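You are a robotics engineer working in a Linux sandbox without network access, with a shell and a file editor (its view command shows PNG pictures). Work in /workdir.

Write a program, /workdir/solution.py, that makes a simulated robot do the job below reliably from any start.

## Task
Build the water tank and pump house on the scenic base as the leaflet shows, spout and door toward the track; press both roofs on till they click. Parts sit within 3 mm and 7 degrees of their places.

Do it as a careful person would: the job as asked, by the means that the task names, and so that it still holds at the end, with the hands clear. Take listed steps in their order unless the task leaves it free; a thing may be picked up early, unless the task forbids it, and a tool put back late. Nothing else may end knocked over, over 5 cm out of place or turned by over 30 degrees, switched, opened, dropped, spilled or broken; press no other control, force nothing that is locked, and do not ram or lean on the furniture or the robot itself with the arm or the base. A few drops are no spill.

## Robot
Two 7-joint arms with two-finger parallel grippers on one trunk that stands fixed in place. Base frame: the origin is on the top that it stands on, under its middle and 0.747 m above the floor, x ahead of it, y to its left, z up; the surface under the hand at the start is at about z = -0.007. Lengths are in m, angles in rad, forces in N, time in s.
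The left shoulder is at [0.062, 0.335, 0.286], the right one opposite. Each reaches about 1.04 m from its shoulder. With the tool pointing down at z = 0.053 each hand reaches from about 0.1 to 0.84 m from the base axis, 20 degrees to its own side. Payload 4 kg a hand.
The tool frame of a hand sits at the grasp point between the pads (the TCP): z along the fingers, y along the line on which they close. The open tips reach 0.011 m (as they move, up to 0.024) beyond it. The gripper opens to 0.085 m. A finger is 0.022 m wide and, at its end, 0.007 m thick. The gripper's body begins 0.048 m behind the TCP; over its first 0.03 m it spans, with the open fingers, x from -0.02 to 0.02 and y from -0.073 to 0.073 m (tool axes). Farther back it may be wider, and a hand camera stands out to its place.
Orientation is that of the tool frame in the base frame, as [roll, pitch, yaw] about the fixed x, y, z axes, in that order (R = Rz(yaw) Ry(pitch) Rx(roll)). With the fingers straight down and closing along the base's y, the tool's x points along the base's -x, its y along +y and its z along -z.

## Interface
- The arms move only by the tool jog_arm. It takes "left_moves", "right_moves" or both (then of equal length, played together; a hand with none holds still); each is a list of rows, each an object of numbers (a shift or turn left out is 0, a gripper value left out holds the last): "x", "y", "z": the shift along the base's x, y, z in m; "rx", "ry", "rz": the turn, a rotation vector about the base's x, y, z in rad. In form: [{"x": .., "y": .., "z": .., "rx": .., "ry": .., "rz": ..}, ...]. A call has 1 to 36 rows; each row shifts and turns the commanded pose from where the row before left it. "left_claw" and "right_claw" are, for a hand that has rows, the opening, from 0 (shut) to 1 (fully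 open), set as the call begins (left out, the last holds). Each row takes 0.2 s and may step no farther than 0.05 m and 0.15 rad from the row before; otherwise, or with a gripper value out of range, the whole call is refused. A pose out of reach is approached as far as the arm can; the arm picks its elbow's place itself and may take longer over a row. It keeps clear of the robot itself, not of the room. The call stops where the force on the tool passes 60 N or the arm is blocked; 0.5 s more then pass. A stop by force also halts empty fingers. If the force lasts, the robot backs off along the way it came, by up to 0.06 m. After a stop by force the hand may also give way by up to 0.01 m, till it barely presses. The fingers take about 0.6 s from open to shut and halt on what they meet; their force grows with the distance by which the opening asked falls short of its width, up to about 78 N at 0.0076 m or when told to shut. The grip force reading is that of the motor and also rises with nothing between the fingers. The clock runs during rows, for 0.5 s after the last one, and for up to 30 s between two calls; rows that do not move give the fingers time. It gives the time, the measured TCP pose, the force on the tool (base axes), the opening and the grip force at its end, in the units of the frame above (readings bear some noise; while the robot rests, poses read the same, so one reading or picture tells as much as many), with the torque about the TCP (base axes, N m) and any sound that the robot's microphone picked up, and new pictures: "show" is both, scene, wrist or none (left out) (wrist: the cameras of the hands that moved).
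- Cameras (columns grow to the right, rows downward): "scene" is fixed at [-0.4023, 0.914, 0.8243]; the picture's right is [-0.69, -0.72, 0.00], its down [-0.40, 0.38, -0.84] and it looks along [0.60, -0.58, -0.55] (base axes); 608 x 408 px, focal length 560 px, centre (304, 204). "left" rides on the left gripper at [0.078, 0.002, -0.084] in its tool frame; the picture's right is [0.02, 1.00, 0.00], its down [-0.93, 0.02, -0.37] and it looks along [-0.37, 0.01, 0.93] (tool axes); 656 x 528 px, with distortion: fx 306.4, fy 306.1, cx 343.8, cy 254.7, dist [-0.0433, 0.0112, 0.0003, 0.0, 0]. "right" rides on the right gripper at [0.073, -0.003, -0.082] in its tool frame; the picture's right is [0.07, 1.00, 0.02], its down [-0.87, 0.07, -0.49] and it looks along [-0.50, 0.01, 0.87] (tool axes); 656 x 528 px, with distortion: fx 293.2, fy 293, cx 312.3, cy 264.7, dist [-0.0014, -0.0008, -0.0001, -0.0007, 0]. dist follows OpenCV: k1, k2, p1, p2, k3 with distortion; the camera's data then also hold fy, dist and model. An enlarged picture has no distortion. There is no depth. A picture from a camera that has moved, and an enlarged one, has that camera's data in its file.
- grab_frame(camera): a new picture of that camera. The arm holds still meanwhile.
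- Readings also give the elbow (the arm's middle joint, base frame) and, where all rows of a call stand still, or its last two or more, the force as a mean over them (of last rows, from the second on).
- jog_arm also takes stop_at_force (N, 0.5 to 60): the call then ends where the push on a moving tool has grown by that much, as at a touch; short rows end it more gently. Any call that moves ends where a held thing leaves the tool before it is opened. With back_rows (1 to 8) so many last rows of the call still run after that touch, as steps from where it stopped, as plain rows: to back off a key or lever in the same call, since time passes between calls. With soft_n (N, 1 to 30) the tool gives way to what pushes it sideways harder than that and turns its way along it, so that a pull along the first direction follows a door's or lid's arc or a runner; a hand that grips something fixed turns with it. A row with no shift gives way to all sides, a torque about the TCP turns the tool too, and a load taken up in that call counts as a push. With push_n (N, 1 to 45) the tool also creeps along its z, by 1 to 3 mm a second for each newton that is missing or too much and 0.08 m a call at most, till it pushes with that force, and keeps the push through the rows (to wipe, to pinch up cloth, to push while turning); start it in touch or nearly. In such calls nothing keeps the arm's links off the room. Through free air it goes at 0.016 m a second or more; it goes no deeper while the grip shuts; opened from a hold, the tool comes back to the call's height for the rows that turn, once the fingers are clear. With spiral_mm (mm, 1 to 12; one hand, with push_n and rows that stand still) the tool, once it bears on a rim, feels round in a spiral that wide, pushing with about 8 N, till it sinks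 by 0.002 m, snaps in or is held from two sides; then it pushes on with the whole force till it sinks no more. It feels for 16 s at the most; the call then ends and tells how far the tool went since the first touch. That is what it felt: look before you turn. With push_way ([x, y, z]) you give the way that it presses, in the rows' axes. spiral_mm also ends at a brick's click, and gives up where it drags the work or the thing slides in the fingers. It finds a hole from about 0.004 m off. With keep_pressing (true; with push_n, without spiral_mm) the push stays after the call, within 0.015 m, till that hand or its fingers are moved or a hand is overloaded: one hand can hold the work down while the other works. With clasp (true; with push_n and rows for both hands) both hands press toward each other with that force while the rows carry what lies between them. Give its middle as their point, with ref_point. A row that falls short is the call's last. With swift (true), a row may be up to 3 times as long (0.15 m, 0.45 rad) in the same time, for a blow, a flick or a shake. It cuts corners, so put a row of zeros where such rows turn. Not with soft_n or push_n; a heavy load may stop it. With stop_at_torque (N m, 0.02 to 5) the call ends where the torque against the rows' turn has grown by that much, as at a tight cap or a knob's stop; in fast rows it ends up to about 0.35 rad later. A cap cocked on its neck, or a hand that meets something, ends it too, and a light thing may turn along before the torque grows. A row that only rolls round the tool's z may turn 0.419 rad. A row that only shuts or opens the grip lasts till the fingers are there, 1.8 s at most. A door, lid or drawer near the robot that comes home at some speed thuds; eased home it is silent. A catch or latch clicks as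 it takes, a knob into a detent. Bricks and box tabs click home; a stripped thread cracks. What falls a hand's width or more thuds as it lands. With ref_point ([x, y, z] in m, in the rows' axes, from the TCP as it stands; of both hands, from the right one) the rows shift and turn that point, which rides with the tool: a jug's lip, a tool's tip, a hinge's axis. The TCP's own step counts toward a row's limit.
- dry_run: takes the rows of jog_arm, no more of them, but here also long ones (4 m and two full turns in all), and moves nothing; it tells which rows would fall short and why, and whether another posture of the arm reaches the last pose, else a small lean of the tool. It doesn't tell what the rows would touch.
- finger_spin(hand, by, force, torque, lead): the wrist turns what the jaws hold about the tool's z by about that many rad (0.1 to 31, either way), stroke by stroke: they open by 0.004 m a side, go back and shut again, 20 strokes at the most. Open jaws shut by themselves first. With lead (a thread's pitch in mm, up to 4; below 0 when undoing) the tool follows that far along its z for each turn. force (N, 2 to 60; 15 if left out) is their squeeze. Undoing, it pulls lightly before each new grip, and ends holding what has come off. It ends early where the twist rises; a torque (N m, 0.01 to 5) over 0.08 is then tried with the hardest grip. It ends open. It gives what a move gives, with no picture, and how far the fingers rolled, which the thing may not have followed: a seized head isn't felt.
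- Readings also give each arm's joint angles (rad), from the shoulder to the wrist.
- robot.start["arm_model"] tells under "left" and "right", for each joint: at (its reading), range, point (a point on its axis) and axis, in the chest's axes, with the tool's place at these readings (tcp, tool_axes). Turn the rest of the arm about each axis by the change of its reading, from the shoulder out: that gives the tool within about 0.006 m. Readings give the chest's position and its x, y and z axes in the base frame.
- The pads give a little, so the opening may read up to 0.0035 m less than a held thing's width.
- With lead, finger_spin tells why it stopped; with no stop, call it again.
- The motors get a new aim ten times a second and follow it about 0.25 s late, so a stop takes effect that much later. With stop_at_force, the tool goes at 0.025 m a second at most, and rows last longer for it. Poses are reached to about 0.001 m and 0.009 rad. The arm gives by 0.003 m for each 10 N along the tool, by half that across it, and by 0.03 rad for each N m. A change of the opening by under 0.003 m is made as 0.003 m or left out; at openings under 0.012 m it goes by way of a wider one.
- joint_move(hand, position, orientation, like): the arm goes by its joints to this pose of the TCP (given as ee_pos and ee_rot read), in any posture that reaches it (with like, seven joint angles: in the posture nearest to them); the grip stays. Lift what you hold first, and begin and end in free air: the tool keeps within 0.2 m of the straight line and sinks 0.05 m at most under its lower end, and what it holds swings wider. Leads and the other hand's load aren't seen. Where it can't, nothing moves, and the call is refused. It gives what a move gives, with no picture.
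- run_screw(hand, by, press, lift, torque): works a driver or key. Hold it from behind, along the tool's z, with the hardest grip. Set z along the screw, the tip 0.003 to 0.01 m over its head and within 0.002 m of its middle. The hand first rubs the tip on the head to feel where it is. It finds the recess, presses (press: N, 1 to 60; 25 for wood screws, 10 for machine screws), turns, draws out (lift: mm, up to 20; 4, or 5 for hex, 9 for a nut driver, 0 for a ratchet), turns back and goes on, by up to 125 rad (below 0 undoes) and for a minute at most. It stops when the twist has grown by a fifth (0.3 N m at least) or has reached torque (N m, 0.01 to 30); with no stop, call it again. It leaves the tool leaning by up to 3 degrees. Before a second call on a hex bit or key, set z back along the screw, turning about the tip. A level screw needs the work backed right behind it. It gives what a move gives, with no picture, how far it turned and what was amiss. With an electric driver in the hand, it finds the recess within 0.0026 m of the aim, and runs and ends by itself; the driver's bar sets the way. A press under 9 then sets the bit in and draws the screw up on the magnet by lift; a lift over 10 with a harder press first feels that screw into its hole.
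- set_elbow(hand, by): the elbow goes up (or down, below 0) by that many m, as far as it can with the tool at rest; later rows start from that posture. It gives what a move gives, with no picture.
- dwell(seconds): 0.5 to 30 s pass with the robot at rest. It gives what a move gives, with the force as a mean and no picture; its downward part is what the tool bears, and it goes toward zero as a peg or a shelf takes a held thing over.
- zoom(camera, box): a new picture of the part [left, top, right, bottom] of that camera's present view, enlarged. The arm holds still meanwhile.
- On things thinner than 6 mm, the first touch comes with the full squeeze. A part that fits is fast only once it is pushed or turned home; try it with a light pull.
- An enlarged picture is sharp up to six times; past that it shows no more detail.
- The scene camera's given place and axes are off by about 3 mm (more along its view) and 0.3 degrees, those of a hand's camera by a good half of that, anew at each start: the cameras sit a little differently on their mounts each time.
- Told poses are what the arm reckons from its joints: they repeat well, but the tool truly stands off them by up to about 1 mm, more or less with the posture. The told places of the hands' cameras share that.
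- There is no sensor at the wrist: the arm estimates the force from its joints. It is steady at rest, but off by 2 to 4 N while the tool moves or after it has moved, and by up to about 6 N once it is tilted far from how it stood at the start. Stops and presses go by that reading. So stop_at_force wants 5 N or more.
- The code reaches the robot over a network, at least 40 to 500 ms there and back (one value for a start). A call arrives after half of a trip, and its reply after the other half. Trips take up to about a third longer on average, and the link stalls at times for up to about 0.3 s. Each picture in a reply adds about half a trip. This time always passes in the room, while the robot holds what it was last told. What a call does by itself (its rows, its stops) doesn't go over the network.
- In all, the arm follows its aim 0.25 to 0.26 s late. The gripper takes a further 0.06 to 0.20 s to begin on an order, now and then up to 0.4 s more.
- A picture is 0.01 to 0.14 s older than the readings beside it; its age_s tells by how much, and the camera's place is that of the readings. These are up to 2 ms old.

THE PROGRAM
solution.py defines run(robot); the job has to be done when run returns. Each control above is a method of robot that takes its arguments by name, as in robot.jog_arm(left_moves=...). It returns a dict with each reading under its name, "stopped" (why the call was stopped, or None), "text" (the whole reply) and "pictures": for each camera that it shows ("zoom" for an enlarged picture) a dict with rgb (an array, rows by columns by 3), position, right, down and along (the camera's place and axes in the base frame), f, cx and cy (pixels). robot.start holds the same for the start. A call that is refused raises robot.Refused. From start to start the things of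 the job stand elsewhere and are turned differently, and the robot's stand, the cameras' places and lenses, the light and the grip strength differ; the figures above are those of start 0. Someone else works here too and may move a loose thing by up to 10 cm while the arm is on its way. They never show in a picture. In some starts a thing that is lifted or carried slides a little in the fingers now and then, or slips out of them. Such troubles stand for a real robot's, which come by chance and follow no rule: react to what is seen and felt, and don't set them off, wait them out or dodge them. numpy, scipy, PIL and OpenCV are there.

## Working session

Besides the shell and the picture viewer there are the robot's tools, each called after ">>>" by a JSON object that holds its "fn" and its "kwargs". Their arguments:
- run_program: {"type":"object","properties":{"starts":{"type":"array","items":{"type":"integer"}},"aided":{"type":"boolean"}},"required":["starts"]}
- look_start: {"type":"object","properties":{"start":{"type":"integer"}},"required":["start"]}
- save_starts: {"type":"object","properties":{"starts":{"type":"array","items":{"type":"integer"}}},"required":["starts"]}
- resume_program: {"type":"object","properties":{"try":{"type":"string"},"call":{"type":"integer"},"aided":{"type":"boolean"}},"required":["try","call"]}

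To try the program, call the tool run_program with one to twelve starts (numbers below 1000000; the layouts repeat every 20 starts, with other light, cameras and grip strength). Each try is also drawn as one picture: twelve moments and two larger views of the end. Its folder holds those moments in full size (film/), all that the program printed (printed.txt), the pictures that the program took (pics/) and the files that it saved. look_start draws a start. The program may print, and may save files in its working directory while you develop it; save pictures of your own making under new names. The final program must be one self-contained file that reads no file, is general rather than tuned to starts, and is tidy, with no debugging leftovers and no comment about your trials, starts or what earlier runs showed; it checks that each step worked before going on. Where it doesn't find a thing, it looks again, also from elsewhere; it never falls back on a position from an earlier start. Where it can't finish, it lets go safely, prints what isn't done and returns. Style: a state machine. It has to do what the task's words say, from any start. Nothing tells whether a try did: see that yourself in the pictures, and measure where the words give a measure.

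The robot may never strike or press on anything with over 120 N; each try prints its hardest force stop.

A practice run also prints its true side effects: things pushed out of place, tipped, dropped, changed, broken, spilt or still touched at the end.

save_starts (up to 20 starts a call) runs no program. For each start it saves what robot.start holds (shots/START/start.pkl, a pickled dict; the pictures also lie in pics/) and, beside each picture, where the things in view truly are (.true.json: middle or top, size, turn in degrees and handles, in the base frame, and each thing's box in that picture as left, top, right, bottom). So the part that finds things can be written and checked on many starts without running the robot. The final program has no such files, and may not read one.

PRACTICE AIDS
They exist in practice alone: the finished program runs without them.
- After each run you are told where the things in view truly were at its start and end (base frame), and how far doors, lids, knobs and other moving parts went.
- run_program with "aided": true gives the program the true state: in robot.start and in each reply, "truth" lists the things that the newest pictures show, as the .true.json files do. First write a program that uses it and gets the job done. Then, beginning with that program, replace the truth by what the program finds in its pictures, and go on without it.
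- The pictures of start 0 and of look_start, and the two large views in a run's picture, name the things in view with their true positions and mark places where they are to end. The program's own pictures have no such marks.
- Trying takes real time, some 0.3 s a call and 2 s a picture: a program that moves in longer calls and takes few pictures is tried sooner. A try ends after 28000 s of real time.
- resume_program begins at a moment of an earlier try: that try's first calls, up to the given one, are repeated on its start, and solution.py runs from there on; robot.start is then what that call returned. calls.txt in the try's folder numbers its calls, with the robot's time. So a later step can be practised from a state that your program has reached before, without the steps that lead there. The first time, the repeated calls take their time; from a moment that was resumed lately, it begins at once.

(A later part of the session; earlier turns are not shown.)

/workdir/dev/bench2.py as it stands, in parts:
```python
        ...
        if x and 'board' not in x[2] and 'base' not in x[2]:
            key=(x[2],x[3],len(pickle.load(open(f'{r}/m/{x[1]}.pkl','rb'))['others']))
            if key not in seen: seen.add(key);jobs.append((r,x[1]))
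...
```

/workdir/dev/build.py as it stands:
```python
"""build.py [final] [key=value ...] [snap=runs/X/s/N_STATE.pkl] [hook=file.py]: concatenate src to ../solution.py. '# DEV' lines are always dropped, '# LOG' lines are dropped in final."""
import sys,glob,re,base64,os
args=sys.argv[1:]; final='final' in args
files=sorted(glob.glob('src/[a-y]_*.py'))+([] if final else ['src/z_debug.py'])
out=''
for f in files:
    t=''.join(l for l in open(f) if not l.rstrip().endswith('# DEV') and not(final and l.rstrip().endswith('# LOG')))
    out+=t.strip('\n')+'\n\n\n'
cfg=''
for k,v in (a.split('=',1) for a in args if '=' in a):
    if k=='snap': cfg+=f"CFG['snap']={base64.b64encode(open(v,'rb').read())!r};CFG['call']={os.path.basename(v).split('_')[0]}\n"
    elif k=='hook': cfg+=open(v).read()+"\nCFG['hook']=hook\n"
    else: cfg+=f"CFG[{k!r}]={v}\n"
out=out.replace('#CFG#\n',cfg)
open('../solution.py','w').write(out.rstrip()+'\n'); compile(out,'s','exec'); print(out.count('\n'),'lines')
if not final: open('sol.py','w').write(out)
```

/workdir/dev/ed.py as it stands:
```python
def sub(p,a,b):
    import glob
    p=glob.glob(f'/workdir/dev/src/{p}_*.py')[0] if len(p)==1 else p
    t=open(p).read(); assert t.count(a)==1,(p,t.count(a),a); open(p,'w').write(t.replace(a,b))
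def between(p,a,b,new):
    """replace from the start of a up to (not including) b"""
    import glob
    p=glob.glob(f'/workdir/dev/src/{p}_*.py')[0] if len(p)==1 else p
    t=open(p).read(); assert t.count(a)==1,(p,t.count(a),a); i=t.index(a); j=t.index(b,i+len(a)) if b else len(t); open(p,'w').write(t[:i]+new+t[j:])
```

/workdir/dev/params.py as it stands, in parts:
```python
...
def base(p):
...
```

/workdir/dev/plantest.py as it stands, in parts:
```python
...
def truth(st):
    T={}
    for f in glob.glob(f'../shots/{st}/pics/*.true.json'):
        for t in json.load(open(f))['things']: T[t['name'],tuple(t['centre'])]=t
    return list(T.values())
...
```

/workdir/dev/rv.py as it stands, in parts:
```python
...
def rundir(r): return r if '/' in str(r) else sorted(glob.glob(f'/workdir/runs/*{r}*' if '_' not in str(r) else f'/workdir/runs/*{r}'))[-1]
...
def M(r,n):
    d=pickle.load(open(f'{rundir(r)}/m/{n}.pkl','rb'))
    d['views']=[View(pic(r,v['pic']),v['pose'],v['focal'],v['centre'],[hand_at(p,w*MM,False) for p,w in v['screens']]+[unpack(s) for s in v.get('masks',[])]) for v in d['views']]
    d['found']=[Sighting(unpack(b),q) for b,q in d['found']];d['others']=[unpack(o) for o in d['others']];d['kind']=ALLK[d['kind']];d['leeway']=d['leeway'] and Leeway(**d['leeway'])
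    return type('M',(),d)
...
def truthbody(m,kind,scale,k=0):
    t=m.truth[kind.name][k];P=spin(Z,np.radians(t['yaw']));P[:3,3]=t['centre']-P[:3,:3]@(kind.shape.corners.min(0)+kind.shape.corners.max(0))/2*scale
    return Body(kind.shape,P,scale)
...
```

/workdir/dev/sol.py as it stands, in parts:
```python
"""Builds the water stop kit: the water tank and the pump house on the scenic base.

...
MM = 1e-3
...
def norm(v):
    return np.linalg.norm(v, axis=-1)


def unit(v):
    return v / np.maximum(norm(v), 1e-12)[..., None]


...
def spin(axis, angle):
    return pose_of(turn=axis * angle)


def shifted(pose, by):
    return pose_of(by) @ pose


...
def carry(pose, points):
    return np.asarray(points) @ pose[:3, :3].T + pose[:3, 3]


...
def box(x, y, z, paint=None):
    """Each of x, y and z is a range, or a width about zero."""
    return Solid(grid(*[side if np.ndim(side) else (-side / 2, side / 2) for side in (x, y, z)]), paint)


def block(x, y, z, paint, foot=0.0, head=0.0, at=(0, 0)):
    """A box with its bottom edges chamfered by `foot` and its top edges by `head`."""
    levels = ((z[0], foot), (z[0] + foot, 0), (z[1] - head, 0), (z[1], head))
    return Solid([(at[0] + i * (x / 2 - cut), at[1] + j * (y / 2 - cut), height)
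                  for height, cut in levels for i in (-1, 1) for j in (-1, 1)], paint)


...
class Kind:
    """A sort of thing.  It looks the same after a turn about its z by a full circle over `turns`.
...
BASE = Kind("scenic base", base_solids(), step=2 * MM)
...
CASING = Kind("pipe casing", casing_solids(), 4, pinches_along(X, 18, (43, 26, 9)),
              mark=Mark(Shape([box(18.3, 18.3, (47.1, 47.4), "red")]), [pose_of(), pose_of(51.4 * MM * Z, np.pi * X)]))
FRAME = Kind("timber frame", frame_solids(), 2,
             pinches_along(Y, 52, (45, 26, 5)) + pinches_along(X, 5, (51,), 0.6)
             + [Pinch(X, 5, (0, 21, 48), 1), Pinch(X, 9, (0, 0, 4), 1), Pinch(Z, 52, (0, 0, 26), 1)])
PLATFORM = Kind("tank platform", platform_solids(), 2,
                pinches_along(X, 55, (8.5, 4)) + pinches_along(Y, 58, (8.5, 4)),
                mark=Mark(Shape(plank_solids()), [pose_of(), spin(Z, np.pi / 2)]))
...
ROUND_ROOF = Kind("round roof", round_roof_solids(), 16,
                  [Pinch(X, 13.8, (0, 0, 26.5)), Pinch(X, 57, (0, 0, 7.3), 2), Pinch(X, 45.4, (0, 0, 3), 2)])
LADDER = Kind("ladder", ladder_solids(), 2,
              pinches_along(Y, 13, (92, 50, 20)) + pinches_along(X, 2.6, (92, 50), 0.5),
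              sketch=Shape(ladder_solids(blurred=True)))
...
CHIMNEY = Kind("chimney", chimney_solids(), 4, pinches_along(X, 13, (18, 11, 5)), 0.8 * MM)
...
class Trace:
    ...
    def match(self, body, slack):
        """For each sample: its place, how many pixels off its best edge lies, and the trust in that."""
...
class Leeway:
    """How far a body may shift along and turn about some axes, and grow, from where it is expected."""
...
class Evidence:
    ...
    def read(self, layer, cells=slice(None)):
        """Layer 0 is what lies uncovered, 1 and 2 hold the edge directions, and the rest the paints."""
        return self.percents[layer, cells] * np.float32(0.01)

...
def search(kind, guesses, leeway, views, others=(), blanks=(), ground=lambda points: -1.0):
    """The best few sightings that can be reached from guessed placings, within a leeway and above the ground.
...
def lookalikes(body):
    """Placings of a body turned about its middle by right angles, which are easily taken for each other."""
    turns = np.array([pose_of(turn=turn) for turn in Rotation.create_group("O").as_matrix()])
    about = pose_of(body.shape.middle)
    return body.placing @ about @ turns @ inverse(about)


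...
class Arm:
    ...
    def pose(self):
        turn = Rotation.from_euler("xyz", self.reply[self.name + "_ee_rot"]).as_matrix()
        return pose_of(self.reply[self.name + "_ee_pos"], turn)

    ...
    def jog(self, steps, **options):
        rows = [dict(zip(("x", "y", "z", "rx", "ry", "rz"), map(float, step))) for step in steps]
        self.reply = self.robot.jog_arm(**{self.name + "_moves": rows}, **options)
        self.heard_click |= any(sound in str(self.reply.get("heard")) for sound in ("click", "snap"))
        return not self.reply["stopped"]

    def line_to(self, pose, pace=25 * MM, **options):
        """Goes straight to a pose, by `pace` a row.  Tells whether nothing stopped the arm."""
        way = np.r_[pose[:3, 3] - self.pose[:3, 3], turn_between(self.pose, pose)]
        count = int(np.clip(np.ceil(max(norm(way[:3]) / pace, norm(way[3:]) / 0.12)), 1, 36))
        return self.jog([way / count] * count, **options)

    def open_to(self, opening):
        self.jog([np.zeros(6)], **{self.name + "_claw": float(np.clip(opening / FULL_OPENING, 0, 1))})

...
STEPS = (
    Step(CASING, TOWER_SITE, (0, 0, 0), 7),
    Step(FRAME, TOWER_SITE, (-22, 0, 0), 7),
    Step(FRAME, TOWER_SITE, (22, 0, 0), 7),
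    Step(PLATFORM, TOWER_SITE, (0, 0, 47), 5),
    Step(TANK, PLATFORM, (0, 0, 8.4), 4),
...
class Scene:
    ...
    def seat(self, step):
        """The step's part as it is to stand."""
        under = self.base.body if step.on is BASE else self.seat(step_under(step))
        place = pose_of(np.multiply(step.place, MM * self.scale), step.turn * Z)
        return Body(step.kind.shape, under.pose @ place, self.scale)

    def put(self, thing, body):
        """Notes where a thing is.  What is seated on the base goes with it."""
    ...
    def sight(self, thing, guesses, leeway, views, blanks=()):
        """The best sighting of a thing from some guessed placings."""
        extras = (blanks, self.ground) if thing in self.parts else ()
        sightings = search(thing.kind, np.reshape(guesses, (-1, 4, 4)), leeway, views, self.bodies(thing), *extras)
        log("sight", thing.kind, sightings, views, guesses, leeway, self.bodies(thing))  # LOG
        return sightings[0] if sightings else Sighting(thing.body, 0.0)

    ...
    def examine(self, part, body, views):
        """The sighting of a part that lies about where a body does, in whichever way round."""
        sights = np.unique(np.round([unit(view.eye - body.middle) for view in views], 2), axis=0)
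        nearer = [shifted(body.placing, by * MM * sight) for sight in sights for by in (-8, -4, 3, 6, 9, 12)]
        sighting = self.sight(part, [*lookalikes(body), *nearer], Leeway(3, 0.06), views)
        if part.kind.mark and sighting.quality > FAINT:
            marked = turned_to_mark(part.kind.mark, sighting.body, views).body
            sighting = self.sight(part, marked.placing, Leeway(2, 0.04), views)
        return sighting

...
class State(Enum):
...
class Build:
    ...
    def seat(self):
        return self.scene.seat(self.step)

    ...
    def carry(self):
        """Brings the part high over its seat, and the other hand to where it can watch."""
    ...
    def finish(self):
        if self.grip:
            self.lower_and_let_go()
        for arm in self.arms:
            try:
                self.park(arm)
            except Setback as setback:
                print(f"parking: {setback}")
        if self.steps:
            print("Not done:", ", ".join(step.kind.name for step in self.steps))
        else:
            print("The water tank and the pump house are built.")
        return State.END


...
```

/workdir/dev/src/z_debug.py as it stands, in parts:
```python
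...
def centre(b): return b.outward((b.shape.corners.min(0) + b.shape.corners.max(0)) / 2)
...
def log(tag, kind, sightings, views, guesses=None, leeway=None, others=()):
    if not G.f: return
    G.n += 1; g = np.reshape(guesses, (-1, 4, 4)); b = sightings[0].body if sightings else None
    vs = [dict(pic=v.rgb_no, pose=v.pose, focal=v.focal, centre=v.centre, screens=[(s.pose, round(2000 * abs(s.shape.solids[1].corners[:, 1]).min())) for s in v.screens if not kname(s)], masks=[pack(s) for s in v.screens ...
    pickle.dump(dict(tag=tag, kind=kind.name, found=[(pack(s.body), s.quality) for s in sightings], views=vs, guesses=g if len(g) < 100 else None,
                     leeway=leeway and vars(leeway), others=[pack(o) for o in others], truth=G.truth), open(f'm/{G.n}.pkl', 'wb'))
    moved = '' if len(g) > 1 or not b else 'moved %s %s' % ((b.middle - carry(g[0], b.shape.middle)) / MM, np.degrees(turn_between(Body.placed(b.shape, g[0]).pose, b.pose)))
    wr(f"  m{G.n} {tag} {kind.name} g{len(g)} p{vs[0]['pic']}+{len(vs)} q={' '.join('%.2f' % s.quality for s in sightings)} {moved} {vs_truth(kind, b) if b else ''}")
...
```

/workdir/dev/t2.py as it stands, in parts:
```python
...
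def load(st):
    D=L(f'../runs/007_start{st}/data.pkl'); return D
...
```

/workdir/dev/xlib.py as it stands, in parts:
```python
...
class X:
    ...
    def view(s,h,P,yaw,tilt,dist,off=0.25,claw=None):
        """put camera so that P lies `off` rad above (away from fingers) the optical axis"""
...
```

```bash
cd /workdir/dev; cat poses.py | cut -c1-220; grep "sight ladder g[34]" ../runs/021_start900105/log.txt | tail -2 | cut -c1-150;  n=$(grep "sight ladder g[34]" ../runs/021_start900105/log.txt | tail -1 | awk '{print $1}'); p=$(ls ../runs/021_start900105/pics/*zoom.png | wc -l); ./py rv.py 021_start900105 n3 k0.6 $n:0:1 p$p
```

```text
"""poses.py k n: planner coverage for each kind x resting pose x place (mock)"""
from mock import *
import io,contextlib
K,N=int(sys.argv[1]),int(sys.argv[2]);rng=np.random.default_rng(int(sys.argv[3]) if len(sys.argv)>3 else 0);jobs=[]
def rests(k):
    h=Solid(k.shape.corners/MM);com=k.shape.skin_point.mean(0);out=[]
    for n in np.unique(np.round(h.normals,3),axis=0):
        R_=swing(unit(n),-Z);c=carry(R_,h.corners);f=c[c[:,2]<c[:,2].min()+.1*MM][:,:2]
        if len(f)<3: continue
        d=cv2.pointPolygonTest(cv2.convexHull(np.float32(f/MM)),tuple(map(float,carry(R_,com)[:2]/MM)),True)
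        if d>1.0 and not any((carry(t,n)@o)>.9 for o in out for t in k.symmetries): out.append(unit(n))
    return out
for i in (0,1,3,4,5,6,7,9,11,12):
    for n in rests(STEPS[i].kind):
        for where in ('base','table'): jobs.append((i,n,where,int(rng.integers(20)),int(rng.integers(1e6))))
os.makedirs('/tmp/mock/m',exist_ok=True);os.makedirs('/tmp/mock/s',exist_ok=True);os.chdir('/tmp/mock')
for j,(i,n,where,st,seed) in list(enumerate(jobs))[K::N]:
    g=np.random.default_rng(seed);tb=truth_bodies(st);r=R(st);b=r.b=Build(Spy(r));S=b.scene;k=STEPS[i].kind
    for t in S.things:
        e=next((e for e in tb if e[0] is t.kind),None)
        if e: tb.remove(e);S.put(t,e[1])
    B=S.base.body;S.walls=((B.pose[:3,1],B.pose[:3,1]@B.middle+.335),(B.pose[:3,0],B.pose[:3,0]@B.middle+.575))
    for s in STEPS[:i]: p=next(p for p in S.parts if p.kind is s.kind and not p.seated_by);p.seated_by=s;p.body=S.seat(s)
    p=next(p for p in S.parts if p.kind is k and not p.seated_by);seat=S.seat(STEPS[i])
    for _ in range(999):
        P=spin(Z,g.uniform(0,7))@swing(n,-Z);xy=seat.middle[:2]+g.normal(size=2)*.04 if where=='base' else g.uniform((.2,-.42),(.48,.42))
        body=Body(k.shape,P,S.scale);body=body.at(shifted(P,np.r_[xy-body.middle[:2],0]));h=S.ground(body.corners)
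        body=body.at(shifted(body.pose,Z*(h.max()-body.corners[:,2].min())))
        if np.ptp(h)<.001 and (h.max()>S.table+.012)==(where=='base') and S.obstacles(p).clearance(body.at(shifted(body.pose,2*MM*Z)),MM)>=MM: break
    t=time.time();plan=best_plan(b.arms_by_side(body.middle),k,body,seat,S.obstacles(p),True);b.chosen=plan;G.line=''
    if plan: log_plan(b)
    print(j,k.name,n.round(1),where,st,np.round(body.middle[:2]*100),G.line or 'NONE','%.0fs'%(time.time()-t),flush=True)
  m136 sight ladder g36 p154+2 q=0.62 0.62 0.61  err [-0.2 -8.8 -0.6] yaw -10.8 tilt 93/93
  m137 sight ladder g36 p157+2 q=0.63 0.62 0.62  err [ 0.  -8.9 -1.5] yaw -45.4 tilt 94/93
```

View /tmp/o.png

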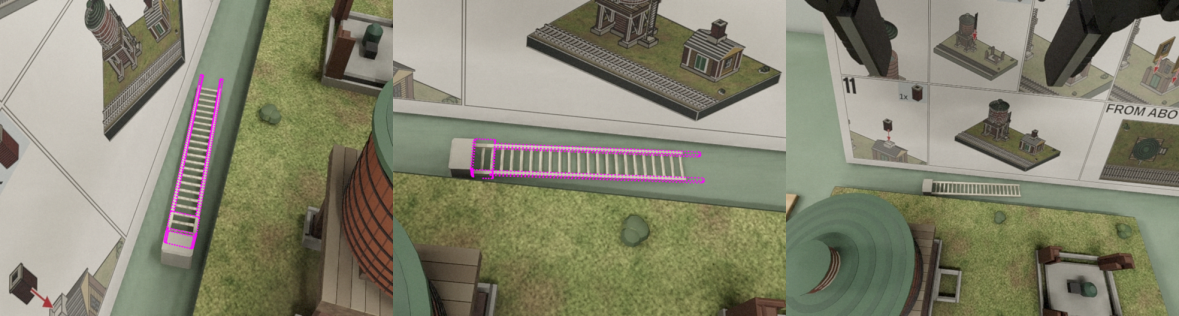

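```bash
cd /workdir/dev; cat > /tmp/land.py <<'E'
from rv import *
import re
for f in sorted(glob.glob('/workdir/runs/0[12]*/log.txt')):
    r=f[:-8];L=open(f).read().split('\n');k=''
    for i,l in enumerate(L):
        if l[:1].isupper() and l[:3]!='SUM': k=l.split(' ',5)[-1].strip();st=l.split()[0]
        if 'held thing left' in l:
            p=np.array(re.search(r'-> \[(.*?)\]',l)[1].split(),float)/1e3
            ms=[x[1] for q in L[i:i+12] if (x:=re.match(r'  m(\d+)',q))]
            if not ms: continue
            T=pickle.load(open(f'{r}/m/{ms[0]}.pkl','rb'))['truth']
            if k not in T: continue
            t=min(T[k],key=lambda t:norm(np.subtract(t['centre'],p)[:2])-.1*(t['tilt']>10));B=T['scenic base'][0]
            q=carry(spin(Z,-np.radians(B['yaw'])),np.subtract(t['centre'],B['centre']))
            print(r[14:],st,k,'z%d'%(p[2]*1e3),'flew %d'%(norm(np.subtract(t['centre'],p)[:2])*1e3),np.round(q[:2]*1e3).astype(int),'tilt',t['tilt'])
E
./py /tmp/land.py
```

```text
011_start5 CARRY door wall z136 flew 34 [172 -17] tilt 90
011_start8 CARRY end wall z136 flew 142 [337 -97] tilt 90
012_start17 CARRY gabled roof z148 flew 23 [194  40] tilt 11
012_start5 CARRY timber frame z138 flew 57 [-149   78] tilt 54
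012_start5 TAKE end wall z81 flew 8 [324 -46] tilt 1
014_start0 ALIGN pipe casing z104 flew 14 [-58 -10] tilt 101
014_start0 TAKE two-window wall z74 flew 5 [220 -64] tilt 0
014_start0 TAKE end wall z86 flew 5 [324 -94] tilt 90
014_start13 CARRY pipe casing z128 flew 37 [-101  -12] tilt 90
014_start13 CARRY timber frame z143 flew 11 [-102   25] tilt 84
014_start13 CARRY tank platform z94 flew 27 [-358   22] tilt 0
014_start13 TAKE two-window wall z87 flew 4 [241 -81] tilt 90
014_start13 TAKE gabled roof z81 flew 12 [394  22] tilt 12
014_start18 CARRY door wall z101 flew 24 [241 -56] tilt 90
014_start19 HAND_OVER two-window wall z193 flew 268 [213 -76] tilt 0
014_start19 SET_DOWN end wall z96 flew 27 [280 -46] tilt 0
015_start115 CARRY pipe casing z172 flew 67 [-292  -15] tilt 180
015_start115 TAKE end wall z81 flew 10 [277 -99] tilt 0
015_start115 CARRY end wall z101 flew 14 [230 -43] tilt 90
015_start117 CARRY door wall z181 flew 22 [329 181] tilt 90
016_start105 TAKE two-window wall z82 flew 14 [229 -19] tilt 7
016_start105 CARRY gabled roof z187 flew 38 [134  36] tilt 0
016_start114 HAND_OVER pipe casing z74 flew 10 [-283 -139] tilt 90
016_start114 CARRY two-window wall z126 flew 7 [136 -37] tilt 90
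017_start202 CARRY tank platform z104 flew 119 [-311  172] tilt 178
017_start209 CARRY pipe casing z149 flew 33 [-106  -11] tilt 90
017_start209 CARRY door wall z86 flew 4 [235 -78] tilt 0
017_start213 CARRY round roof z109 flew 49 [-241   51] tilt 0
020_start200 CARRY pipe casing z128 flew 70 [-438  -77] tilt 90
020_start200 CARRY tank platform z90 flew 33 [-165   79] tilt 0
020_start200 CARRY two-window wall z115 flew 24 [174 -38] tilt 98
020_start200 TAKE end wall z83 flew 1 [345 -78] tilt 3
020_start200 TAKE end wall z69 flew 2 [346 -78] tilt 0
```

```bash
cd /workdir/dev; cat > /tmp/l2.py <<'E'
from rv import *
import re
rails=[block(2.6,1.4,(8,100),"white",at=(0,y)) for y in (-5.8,5.8)]
foot=block(12,13,(0,9),"concrete",foot=0.8)
zs=np.linspace(13,99,22)
A=Kind('ladder',[foot,*rails,*[box(1,11,(z-.5,z+.5),'white') for z in zs]],2,sketch=LADDER.sketch)
r='021_start900105';st=''
for l in open(rundir(r)+'/log.txt'):
    if l[0].isupper(): st=l.split()[0]
    x=re.match(r'  m(\d+) sight ladder g(\d+)',l)
    if not x or st!='INSPECT' or int(x[2])>99: continue
    m=M(r,x[1]);t=np.array(m.truth['ladder'][0]['centre']);b=m.found[0].body;o=[]
    for k in (LADDER,A):
        for g in (m.guesses,shifted(b.placing,t-centre(b))[None]):
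            s=search(k,g,m.leeway,m.views,m.others)[0];o.append('%.2f %4.1f'%(s.quality,norm(centre(s.body)-t)/MM))
    print(x[1],*o,sep=' | ')
E
./py /tmp/l2.py
```

```text
16 | 0.76  0.9 | 0.76  0.9 | 0.75  0.8 | 0.75  0.8
19 | 0.76  0.8 | 0.76  0.8 | 0.77  0.5 | 0.78  0.5
63 | 0.65  3.1 | 0.68  1.1 | 0.72  1.1 | 0.73  1.1
64 | 0.69  1.4 | 0.69  1.4 | 0.71  1.2 | 0.70  1.2
86 | 0.67  1.2 | 0.68  1.2 | 0.71  1.4 | 0.71  1.4
87 | 0.70  0.3 | 0.71  0.4 | 0.71  0.9 | 0.71  0.9
88 | 0.68  1.5 | 0.68  1.5 | 0.72  1.3 | 0.72  1.3
89 | 0.67  1.5 | 0.67  1.5 | 0.73  1.1 | 0.71  1.1
136 | 0.62  8.8 | 0.69  0.5 | 0.70  0.6 | 0.73  0.5
137 | 0.61  9.1 | 0.68  1.0 | 0.66  8.6 | 0.71  1.0
```

```bash
cd /workdir/dev; cat > /tmp/e.py <<'E'
from ed import *
sub('f','''        sights = np.unique(np.round([unit(view.eye - body.middle) for view in views], 2), axis=0)
        nearer = [shifted(body.placing, by * MM * sight) for sight in sights for by in (-8, -4, 3, 6, 9, 12)]
        sighting = self.sight(part, [*lookalikes(body), *nearer], Leeway(3, 0.06), views)
''','''        ways = [unit(view.eye - body.middle) for view in views]
        ways += [end * body.pose[:3, 2] for end in (-1, 1) if part.kind.slender]
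        slid = [shifted(body.placing, by * MM * way)
                for way in np.unique(np.round(ways, 2), axis=0) for by in (-8, -4, 3, 6, 9, 12)]
        sighting = self.sight(part, [*lookalikes(body), *slid], Leeway(3, 0.06), views)
''')
E
./py /tmp/e.py
cat > /tmp/hook.py <<'E'
TODO=[State.CARRY,State.CARRY]
def hook(b,state):
    if TODO and state is TODO[0]:
        TODO.pop(0);a=b.worker;w=a.opening
        if TODO: a.jog([np.r_[0,0,0.03,0,0,0]]*3);a.jog([np.r_[0.01,-0.045,0,-0.12,0.0,0]]*3)
        else: a.line_to(shifted(a.pose,(0,0,.15-a.pose[2,3])))
        a.open_to(w+8*MM);a.open_to(w-6*MM);print('dropped',state.name)
E
python build.py limit=6000 verbose=1 stop=5 setbacks=5 snap=../runs/020_start900105/s/258_CARRY.pkl hook=/tmp/hook.py
```

```text
2266 lines
```

>>> {"fn": "resume_program", "kwargs": {"try": "020_start900105", "call": 258, "aided": true}}

```text
start 900105: the program ran to its end; ended at 931 s after 196 calls; force stops 0; side effects: none; picture: runs/022_start900105/film.png
truly, at the start (base frame, m): scenic base middle [0.31, 0.02, 0.019], turned -96.0 degrees; red pipe casing middle [0.245, 0.298, 0.023], turned -73.0 degrees; timber frame middle [0.292, 0.397, 0.023], turned 97.0 degrees; timber frame middle [0.28, 0.364, 0.023], turned 85.0 degrees; tank platform middle [0.403, 0.402, 0.003], turned -150.0 degrees; water tank middle [0.345, 0.336, 0.021], turned -84.0 degrees; white model ladder middle [0.271, 0.246, 0.048], turned -95.0 degrees; door wall middle [0.207, -0.208, 0.015], turned 78.0 degrees; two-window wall middle [0.269, -0.226, 0.015], turned 83.0 degrees; end wall middle [0.216, -0.293, 0.015], turned 168.0 degrees; end wall middle [0.206, -0.341, 0.015], turned 48.0 degrees; brick chimney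 middle [0.244, -0.169, 0.008], turned 13.0 degrees; round green roof middle [0.367, 0.252, 0.012], turned 170.0 degrees; grey gabled roof middle [0.342, -0.276, 0.01], turned 95.0 degrees; water stop leaflet middle [0.512, -0.061, 0.123], turned -96.0 degrees; water tank parts board middle [0.323, 0.322, -0.002], turned -95.0 degrees
truly, at the end (base frame, m): scenic base middle [0.31, 0.02, 0.019], turned -96.0 degrees; red pipe casing middle [0.331, 0.081, 0.037], turned -6.0 degrees; timber frame middle [0.329, 0.059, 0.037], turned -96.0 degrees; timber frame middle [0.334, 0.103, 0.037], turned -96.0 degrees; tank platform middle [0.332, 0.081, 0.065], turned 84.0 degrees; water tank middle [0.323, 0.082, 0.091], turned -97.0 degrees; white model ladder middle [0.255, 0.295, 0.0], turned -41.0 degrees; door wall middle [0.207, -0.208, 0.015], turned 78.0 degrees; two-window wall middle [0.269, -0.226, 0.015], turned 83.0 degrees; end wall middle [0.216, -0.293, 0.015], turned 168.0 degrees; end wall middle [0.206, -0.341, 0.015], turned 48.0 degrees; brick chimney middle [0.244, -0.169, 0.008], turned 13.0 degrees; round green roof middle [0.385, 0.252, 0.012], turned 163.0 degrees; grey gabled roof middle [0.342, -0.276, 0.01], turned 95.0 degrees; water stop leaflet middle [0.512, -0.061, 0.123], turned -96.0 degrees; water tank parts board middle [0.323, 0.322, -0.002], turned -95.0 degrees
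dropped CARRY
carry: the water tank is not in the fingers as expected
dropped CARRY
carry: the water tank is not in the fingers as expected
water tank | l c0.3 w52+12 z29 o0 t0 | l c6.1 w52+12 z11 o8 t105 HANDOVER | miss 4.6 | miss 1.0 | short -0.2 | check q0.81 [-0.  -0.2  0.1] 0.9
debug stop 
real 442 s, cpu 134 s, 83 pictures, 292 MB
```

```bash
cd /workdir/dev; cat > moved.py <<'E'
"""moved.py GLOB: things whose truth changed while they were not the step's part"""
import sys,glob,re,pickle,numpy as np
for r in sorted(glob.glob('/workdir/runs/'+sys.argv[1])):
    last={};k=pk='';out=[]
    for l in open(r+'/log.txt'):
        if l[:1].isupper() and l[:3]!='SUM': k=l.split(' ',5)[-1].strip();st=l.split()[0]
        x=re.match(r'  m(\d+)',l)
        if not x: continue
        for n,ts in pickle.load(open(f'{r}/m/{x[1]}.pkl','rb'))['truth'].items():
            seen=last.setdefault(n,[])
            for t in ts:
                d=min([np.linalg.norm(np.subtract(t['centre'],c)) for c in seen],default=1)
                if d>.0025:
                    if len(seen)>=(2 if n in('timber frame','end wall') else 1) and n!=k: out.append(f"m{x[1]} {st} {k}: {n} {d*1e3:.0f}mm tilt{t['tilt']}")
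                    seen.append(t['centre'])
    print(r[14:],*out,sep='\n   ')
E
python moved.py '02[02]*'; python moved.py '01[67]*'; grep -n "^[A-Z]" ../runs/022_start900105/log.txt | cut -c1-50 | head -12 | tr '\n' ';'
```

```text
020_start200
   m41 SURVEY pipe casing: tank platform 3mm tilt0
   m140 CHECK round roof: tank platform 4mm tilt0
   m140 CHECK round roof: water tank 4mm tilt0
020_start211
020_start900105
020_start900147
020_start900231
   m144 CHECK round roof: water tank 3mm tilt0
020_start900336
020_start900357
020_start900378
022_start900105
016_start103
016_start105
016_start107
   m82 CARRY tank platform: water tank 3mm tilt0
   m82 CARRY tank platform: tank parts board 3mm tilt0
016_start108
016_start109
016_start112
   m203 CHECK gabled roof: round roof 3mm tilt0
016_start114
017_start200
017_start201
017_start202
017_start204
017_start206
017_start209
017_start211
017_start213
1:CARRY call 262 t=0 real=4 water tank;10:RECOVER call 272 t=540 real=18 water tank;12:SURVEY call 274 t=548 real=21 water tank;29:CHOOSE call 312 t=611 real=100 water tank;30:INSPECT call 312 t=611 real=100 water tank;46:PLAN call 337 t=650 real=158 water tank;48:TAKE call 337 t=650 real=158 water tank;56:CARRY call 346 t=690 real=183 water tank;64:RECOVER call 355 t=706 real=197 water tank;66:SURVEY call 357 t=713 real=200 water tank;88:CHOOSE call 395 t=778 real=296 water tank;89:INSPECT call 395 t=778 real=296 water tank;
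```

```bash
cd /workdir/dev; cat > /tmp/t.py <<'E'
import pickle,sys
r=sys.argv[1]
for n in sys.argv[2:]:
    T=pickle.load(open(f'/workdir/runs/{r}/m/{n}.pkl','rb'))['truth']
    print(n,[(T[k][0]['centre'],T[k][0]['tilt']) for k in('tank platform','water tank','round roof')])
E
python /tmp/t.py 020_start200 134 139 140 143 150; grep -B9 -A3 "m140 " ../runs/020_start200/log.txt | cut -c1-130; python /tmp/t.py 020_start900231 143 144 150; grep -h "^SUM round" ../runs/020*/log.txt | sed 's/.*short/short/'
```

```text
134 [([0.376, 0.07, 0.06], 0), ([0.367, 0.069, 0.085], 0), ([0.374, 0.068, 0.126], 0)]
139 [([0.376, 0.07, 0.06], 0), ([0.367, 0.069, 0.085], 0), ([0.376, 0.07, 0.125], 1)]
140 [([0.377, 0.067, 0.06], 0), ([0.369, 0.066, 0.085], 0), ([0.377, 0.067, 0.115], 0)]
143 [([0.377, 0.067, 0.06], 0), ([0.369, 0.066, 0.085], 0), ([0.377, 0.067, 0.115], 0)]
150 [([0.377, 0.067, 0.06], 0), ([0.369, 0.066, 0.085], 0), ([0.377, 0.067, 0.115], 0)]
    411 jog l [  0.   0. -25.] stop_at_force=25.00 -> [377.6  67.9 142.2] F[-0.7  0.8  2.7] w12.9 g22  in row 21 (left hand): the 
  # press 25.0 -2.7
    412 jog l [  0.   0. -25.] stop_at_force=35.00 -> [379.1  64.5 141.4] F[ 0.4 -1.2  2.9] w12.9 g22 heard: snap in row 27 (left 
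  # press 35.0 -3.5
RELEASE call 412 t=746 real=1320 round roof
    413 jog l  left_claw=0.21 -> [379.4  64.5 140.9] F[ 1.4 -2.8  0.3] w17.7 g0   
    414 jog l [-0.9  0.7 45. ]  -> [378.3  65.1 186.1] F[ 1.8 -1.9 -0.4] w17.7 g0   
CHECK call 414 t=749 real=1323 round roof
    415 jog l  left_claw=0.59 -> [378.3  65.2 185.9] F[ 1.6 -1.7 -0.5] w50.4 g0   
  m140 register water tank g1 p140+1 q=0.44 moved [-0.1 -0.4 -0.1] [-0.  0. -0.] err [-1.   3.3  2.3] yaw -0.0 tilt 0/0
  m141 register water tank g1 p141+1 q=0.48 moved [ 3.4  0.7 -0.5] [ 0. -0.  0.] err [2.4 4.4 2. ] yaw -0.0 tilt 0/0
  m142 sight round roof g1 p140+2 q=0.59 0.31 moved [ 1.1 -2.8 -1.6] [0.  0.  0.1] err [-0.3  0.2  1.3] yaw -7.4 tilt 0/0
  # check q0.59 [ 1.1 -2.8 -1.6] 0.1
143 [([0.323, 0.034, 0.074], 0), ([0.313, 0.033, 0.102], 0), ([0.323, 0.035, 0.147], 0)]
144 [([0.324, 0.032, 0.074], 0), ([0.315, 0.031, 0.102], 0), ([0.324, 0.032, 0.137], 0)]
150 [([0.324, 0.032, 0.074], 0), ([0.315, 0.031, 0.102], 0), ([0.324, 0.032, 0.137], 0)]
short 1.0 | press 15.0 -2.3 | press 25.0 -2.7 | press 35.0 -3.5 | check q0.59 [ 1.1 -2.8 -1.6] 0.1
short 0.4 | press 15.0 0.4 | press 25.0 -0.2 | check q0.68 [ 1.1  0.7 -0.6] 0.7
short 0.9 | press 15.0 -4.8 | check q0.67 [-0.3 -2.3  1.5] 1.5
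short 0.9 | press 15.0 -0.6 | check q0.82 [ 0.1  0.1 -1.6] 0.7
short 1.1 | press 15.0 1.2 | press 25.0 1.0 | press 35.0 -4.9 | check q0.73 [-0.2 -1.4  0.8] 1.2
short 0.8 | press 15.0 -0.1 | check q0.77 [0.1 0.4 0. ] 1.6
short 1.3 | press 15.0 -2.5 | press 25.0 -2.6 | press 35.0 -4.0 | check q0.61 [-0.4 -1.   0.9] 2.2
short 1.9 | press 15.0 0.9 | check q0.73 [0.  0.4 0.5] 0.9
```

```bash
cd /workdir/dev; cat > enderr.py <<'E'
"""enderr.py GLOB: true end offsets (mm, base's axes) of the upper parts, from the last logged truth"""
from rv import *
import os
for r in sorted(glob.glob('/workdir/runs/'+sys.argv[1])):
    if 'are built' not in open(r+'/printed.txt').read() and len(sys.argv)<3: continue
    n=max(int(f[:-4]) for f in os.listdir(r+'/m'));T=pickle.load(open(f'{r}/m/{n}.pkl','rb'))['truth']
    z=pickle.load(open(max(glob.glob(r+'/s/*'),key=lambda f:int(f.split('/')[-1].split('_')[0])),'rb'))
    S=Scene();m=type('M',(),dict(truth=T));S.put(S.base,truthbody(m,BASE,z['scale']));o=[];worst=0
    for s in STEPS[:len(STEPS)-z['steps']]:
        c=centre(S.seat(s));t=min(T[s.kind.name],key=lambda t:norm(t['centre']-c));e=(t['centre']-c)@S.base.body.pose[:3,:3]/MM
        if s.kind in(CASING,FRAME,PLATFORM,ROUND_ROOF,CHIMNEY) or 1.6<norm(e)<15: o.append('%s(%+.1f %+.1f)%s'%(s.kind.name.split()[-1][:4],*e[:2],'t%d'%t['tilt'] if t['tilt'] else '  '))
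    p=[l.count('press') for l in open(r+'/log.txt') if l.startswith('SUM round')]
    print(r[14:].replace('_start',' ').ljust(10),p,*o)
E
./py enderr.py '01[4-7]*'; ./py enderr.py '020*'
```

```text
014 0      [1] casi(+0.0 +0.1)   fram(+0.3 +0.9)   fram(-0.1 +0.4)   plat(+0.1 +1.1)   roof(+0.1 +1.1)   chim(+0.4 -1.2)  
014 11     [3] casi(-0.6 -1.0)   fram(-3.4 +0.3)t7 fram(-4.6 +0.4)t10 plat(-9.5 +0.8)   tank(-9.3 +0.6)   roof(-8.5 +0.7)   chim(+0.1 +0.3)  
014 13     [1] casi(+0.6 +1.2)   fram(-0.1 +0.2)   fram(+0.5 +0.2)   plat(-0.3 +0.1)   roof(+0.7 +0.3)   chim(+0.1 -0.5)  
014 16     [1] casi(-0.2 -0.0)   fram(+0.2 -0.1)   fram(-0.6 +0.0)   plat(-0.2 +1.0)   roof(-0.2 +1.0)   chim(-0.7 -1.1)  
014 18     [1] casi(-0.4 -0.4)   fram(-0.0 +0.3)   fram(-0.7 -0.1)   plat(-1.4 -0.3)   roof(-0.4 -0.4)   chim(-1.4 +0.9)  
014 6      [1] casi(-0.3 -0.6)   fram(-1.0 -1.2)   fram(-0.5 -1.0)   plat(-1.2 -1.6)   tank(-1.6 -2.2)   roof(-1.2 -1.6)   chim(+0.8 -0.1)  
015 10     [2] casi(+0.4 +0.0)   fram(-0.2 +0.0)   fram(+0.0 +0.0)   plat(-0.6 +1.0)   roof(-0.6 +1.0)   chim(+0.3 -0.5)  
015 115    [1] casi(-0.5 -0.3)t180 fram(+0.4 -0.6)   fram(-0.3 -0.9)   plat(+0.5 -1.3)   tank(+1.7 -1.3)   roof(+1.5 -0.3)   chim(+0.5 +0.3)  
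015 117    [1] casi(+0.4 +0.2)   fram(+0.6 +0.3)   fram(+0.0 +1.0)   plat(+0.2 +1.1)   roof(+1.2 +1.3)   chim(+0.2 +0.5)  
015 19     [1, 0] casi(-0.2 +0.3)   fram(-0.3 +0.9)   fram(+0.1 +0.7)   plat(-0.2 +0.3)   roof(-1.2 +0.6)   chim(-0.6 +0.2)  
016 103    [1] casi(+0.2 +0.2)   fram(+0.1 +0.8)   fram(-0.4 +0.7)   plat(+0.2 +0.2)   tank(+1.3 -0.8)   roof(+1.0 -1.0)   chim(+0.1 +0.1)  
016 105    [3] casi(-0.0 +0.3)   fram(+0.0 +1.0)   fram(-0.2 +0.6)   plat(-0.0 +0.3)   roof(-0.0 +0.3)   chim(+0.3 +0.5)  
016 107    [3] casi(+1.4 +1.1)   fram(+1.3 +1.0)   fram(+0.4 +1.0)   plat(+1.4 +1.1)   tank(+1.2 +1.4)   roof(+1.1 +2.1)   chim(+0.7 -0.2)  
016 108    [1] casi(-0.7 +0.4)   fram(+0.0 -0.5)   fram(-0.6 +0.2)   plat(-0.7 +0.4)   roof(-0.7 +0.4)   chim(+0.6 +0.4)  
016 109    [3] casi(-0.7 -0.6)   fram(+0.5 -0.3)   fram(+0.1 +0.2)   plat(+0.3 +0.4)   tank(+1.6 +0.5)   roof(+1.3 +0.5)   chim(-0.1 +0.1)  
016 112    [3] casi(-0.1 -0.4)   fram(-0.1 -0.0)t1 fram(-0.3 +0.2)   plat(+0.6 +0.9)   roof(+1.6 +1.1)   chim(-0.2 +0.3)  
016 114    [1] casi(+0.6 -0.0)   fram(+1.1 -0.3)   fram(+0.2 +0.2)   plat(+0.9 -1.0)   roof(+0.9 -1.0)   chim(-0.5 -0.5)  
017 201    [1] casi(+1.0 +1.3)   fram(+0.5 +0.5)   fram(+0.5 +1.0)   plat(+1.0 +1.3)   tank(+1.3 +1.4)   roof(+2.0 +1.3)   chim(+1.1 -0.0)  
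017 202    [1] casi(-0.1 +0.1)   fram(+0.1 +0.3)   fram(-0.2 -0.2)   plat(-1.0 +0.2)   tank(-1.0 -1.4)   roof(-1.2 -0.7)   chim(-0.3 -0.0)  
017 204    [3] casi(-1.0 +0.2)   fram(-0.3 +0.0)   fram(-0.6 +0.4)   plat(+0.0 +0.3)   roof(+1.0 +0.3)   wall(-0.5 +1.6)   chim(-0.2 +1.3)  
017 206    [1] casi(+0.9 +0.4)   fram(+0.3 -0.2)   fram(+0.6 +1.0)   plat(-0.1 +0.4)   roof(-0.1 +0.4)   chim(+0.4 +0.8)  
017 209    [1] casi(-1.0 -0.5)   fram(-0.9 -0.3)   fram(-0.1 -0.8)   plat(-1.0 -0.5)   tank(-0.7 -1.5)   roof(-1.0 -1.5)   chim(+0.3 +0.2)  
017 213    [2] casi(+0.2 +0.2)   fram(+0.4 -0.1)   fram(+0.3 -0.4)   plat(-0.6 -0.9)   tank(-0.2 -1.8)   roof(-0.6 -0.9)   chim(-0.1 +0.8)  
020 200    [3] casi(+0.2 +0.1)   fram(+1.5 +0.7)t3 fram(-0.0 +0.3)   plat(+3.3 +0.8)   tank(+3.7 +1.5)   roof(+3.4 +1.8)   chim(+0.3 -0.2)  
020 211    [2] casi(-0.3 -0.0)   fram(-0.2 +0.0)   fram(+0.5 -0.1)   plat(+0.6 -0.1)   roof(+0.6 -0.1)   chim(-0.0 +0.3)  
020 900147 [1] casi(+0.3 -0.0)   fram(+0.1 -0.1)   fram(+0.5 +0.1)   plat(+0.3 -0.0)   roof(+0.3 -0.0)   chim(-0.1 +0.6)  
020 900231 [3] casi(-1.5 +0.1)   fram(-0.3 +0.0)   fram(-0.6 +0.0)   plat(+0.5 -0.1)   roof(+0.5 -0.1)   chim(-0.9 +0.4)  
020 900336 [1] casi(-0.5 +0.1)   fram(-0.3 +0.0)   fram(-40.9 +0.0)   plat(+0.4 +1.1)   roof(+0.4 +1.1)   chim(+0.7 +0.1)  
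020 900357 [3] casi(-0.7 +0.0)   fram(+0.4 +0.3)   fram(-0.1 +1.1)   plat(+1.0 +1.4)   tank(+1.6 +1.1)   roof(+1.0 +1.4)   chim(+0.4 +0.6)  
020 900378 [1] casi(-0.5 -0.4)   fram(-0.2 -0.7)   fram(+0.3 -0.2)   plat(+0.5 -0.5)   roof(+0.5 -0.5)   chim(-0.5 -0.2)  
```

```bash
cd /workdir/runs; for s in 020_start200 020_start900357 020_start900378; do echo $s; awk '/^INSERT.*roof/{p=1} /^CHECK/{p=0} p' $s/log.txt | sed 's/in row.*//; s/stop_at_force/saf/' | grep -v "^[A-Z]" | cut -c1-120; done; grep -A22 "^--- 412" 020_start200/texts.txt | grep -v "^right\|^chest\|elbow" | cut -c1-330
```

```text
020_start200
    409 jog l [ -0.    0.2 -10.3] saf=8.00 -> [375.9  69.7 145.9] F[-0.2 -1.2  6.6] w12.9 g22   
  # short 1.0
    410 jog l [  0.   0. -25.] saf=15.00 -> [376.5  69.4 142.6] F[ 0.4 -0.8  2.7] w12.9 g22  
  # press 15.0 -2.3
    411 jog l [  0.   0. -25.] saf=25.00 -> [377.6  67.9 142.2] F[-0.7  0.8  2.7] w12.9 g22  
  # press 25.0 -2.7
    412 jog l [  0.   0. -25.] saf=35.00 -> [379.1  64.5 141.4] F[ 0.4 -1.2  2.9] w12.9 g22 heard: snap 
  # press 35.0 -3.5
    413 jog l  left_claw=0.21 -> [379.4  64.5 140.9] F[ 1.4 -2.8  0.3] w17.7 g0   
    414 jog l [-0.9  0.7 45. ]  -> [378.3  65.1 186.1] F[ 1.8 -1.9 -0.4] w17.7 g0   
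    778 jog r [-0.3 -0.3 -9.2] saf=8.00 -> [391.4 -52.9  82.8] F[-0.5 -2.6  5.6] w15.6 g26   
  # short 1.2
    779 jog r [  0.   0. -25.] saf=15.00 -> [391.5 -52.6  82.8] F[-0.3 -1.2  2.9] w15.6 g27  
  # press 15.0 1.2
    780 jog r [  0.   0. -25.] saf=25.00 -> [391.5 -52.5  82.8] F[ 0.2 -1.5  3.1] w15.6 g27  
  # press 25.0 1.2
    781 jog r [  0.   0. -25.] saf=35.00 -> [390.7 -52.2  78.1] F[-1.3 -1.2  2. ] w15.6 g27 heard: snap 
  # press 35.0 -3.5
    782 jog r  right_claw=0.24 -> [390.9 -53.1  78.1] F[ 0.  -0.5  0.2] w20.7 g0   
    783 jog r [ 0.  -0.1 45. ]  -> [391.2 -52.5 123.5] F[ 0.3 -0.8 -1.7] w20.7 g0   
020_start900357
    365 jog l [ -0.9  -0.4 -10.3] saf=8.00 -> [371.6  11.1 146.9] F[ 0.9 -1.3  4.1] w12.7 g17   
  # short 1.3
    366 jog l [  0.   0. -25.] saf=15.00 -> [371.9  11.  143.1] F[ 0.8 -1.2  0.4] w12.7 g18  
  # press 15.0 -2.5
    367 jog l [  0.   0. -25.] saf=25.00 -> [372.9   9.8 143. ] F[ 0.3 -0.2  2.3] w12.7 g18  
  # press 25.0 -2.6
    368 jog l [  0.   0. -25.] saf=35.00 -> [373.1   8.  141.6] F[-0.7 -0.8  2.9] w12.3 g18 heard: snap 
  # press 35.0 -4.0
    369 jog l  left_claw=0.21 -> [373.5   9.4 141.2] F[ 0.3 -1.4  0.2] w17.7 g0   
    370 jog l [-1.   1.6 45. ]  -> [372.2  11.2 186.3] F[ 1.5  0.  -0.7] w17.7 g0   
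    665 jog r [ 0.4 -0.5 -9.6] saf=8.00 -> [ 353.2 -112.4   83.4] F[ 0.1 -1.   5.8] w15.6 g21   
  # short 0.8
    666 jog r [  0.   0. -25.] saf=15.00 -> [ 353.9 -112.4   83.5] F[ 0.4 -0.9  1.8] w15.6 g21  
  # press 15.0 0.9
    667 jog r [  0.   0. -25.] saf=25.00 -> [ 353.8 -112.3   81.9] F[ 0.3 -1.2  2.9] w15.6 g21  
  # press 25.0 -0.7
    668 jog r [  0.   0. -25.] saf=35.00 -> [ 353.2 -112.2   80.4] F[-0.2 -0.4  1.7] w16.0 g22 heard: snap 
  # press 35.0 -2.2
    669 jog r  right_claw=0.24 -> [ 353.5 -113.1   80.6] F[-0.1 -1.1  1.9] w20.3 g0   
    670 jog r [ 2.4 11.7 43.4]  -> [ 355.7 -100.9  124.7] F[ 2.6 -0.9  1.9] w20.3 g0   
020_start900378
    303 jog l [  0.3  -0.8 -10.6] saf=8.00 -> [368.3  95.4 157.1] F[-0.3  0.8  6.7] w14.0 g17   
  # short 1.9
    304 jog l [  0.   0. -25.] saf=15.00 -> [368.6  95.3 156.1] F[ 0.  -0.7  1.2] w14.0 g18 heard: snap 
  # press 15.0 0.9
    305 jog l  left_claw=0.22 -> [367.9  95.9 154.8] F[-1.5 -0.3 -0.7] w18.8 g0   
    306 jog l [-0.2  0.5 45. ]  -> [367.   96.3 200.6] F[0.1 1.1 0. ] w18.8 g0   
    522 jog r [ -0.   -0.3 -10.4] saf=8.00 -> [392.1 -38.3  87.3] F[-1.5  0.7  5.1] w17.2 g21   
  # short 1.4
    523 jog r [  0.   0. -25.] saf=15.00 -> [392.3 -38.2  87.4] F[-1.9  0.7  2.3] w17.2 g21  
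  # press 15.0 1.5
    524 jog r [  0.   0. -25.] saf=25.00 -> [392.3 -38.2  87.4] F[-2.6  0.4  2.2] w17.2 g22  
  # press 25.0 1.5
    525 jog r [  0.   0. -25.] saf=35.00 -> [391.5 -38.8  86.1] F[-4.2 -1.   2.5] w17.2 g21 heard: snap 
  # press 35.0 0.2
    526 jog r  right_claw=0.26 -> [392.3 -38.6  86.6] F[-1.3  0.7  0.6] w22.8 g0   
    527 jog r [-0.2 -0.  45. ]  -> [391.8 -38.6 131.7] F[-1.2  1.1 -0.1] w22.8 g0   
--- 412
t: 746.3
left_ee_pos: [0.3791, 0.0645, 0.1414]
left_ee_rot: [-3.14, -0.026, -0.71]
left_force: [0.4, -1.2, 2.9]
left_moment: [0.21, 0.25, -0.04]
left_width: 0.0129
left_grasp_force: 21.6
left_joint angles: [0.691, 0.438, -0.002, 1.89, 0.003, 0.785, 0.016]
left joints allow a turn about the tool's z of: [4.189, -4.189]
heard: snap
stopped in row 27 (left hand): the force on the tool changed by as much as was asked; the commanded pose now lies on the row's line, as far along as the tool got
```

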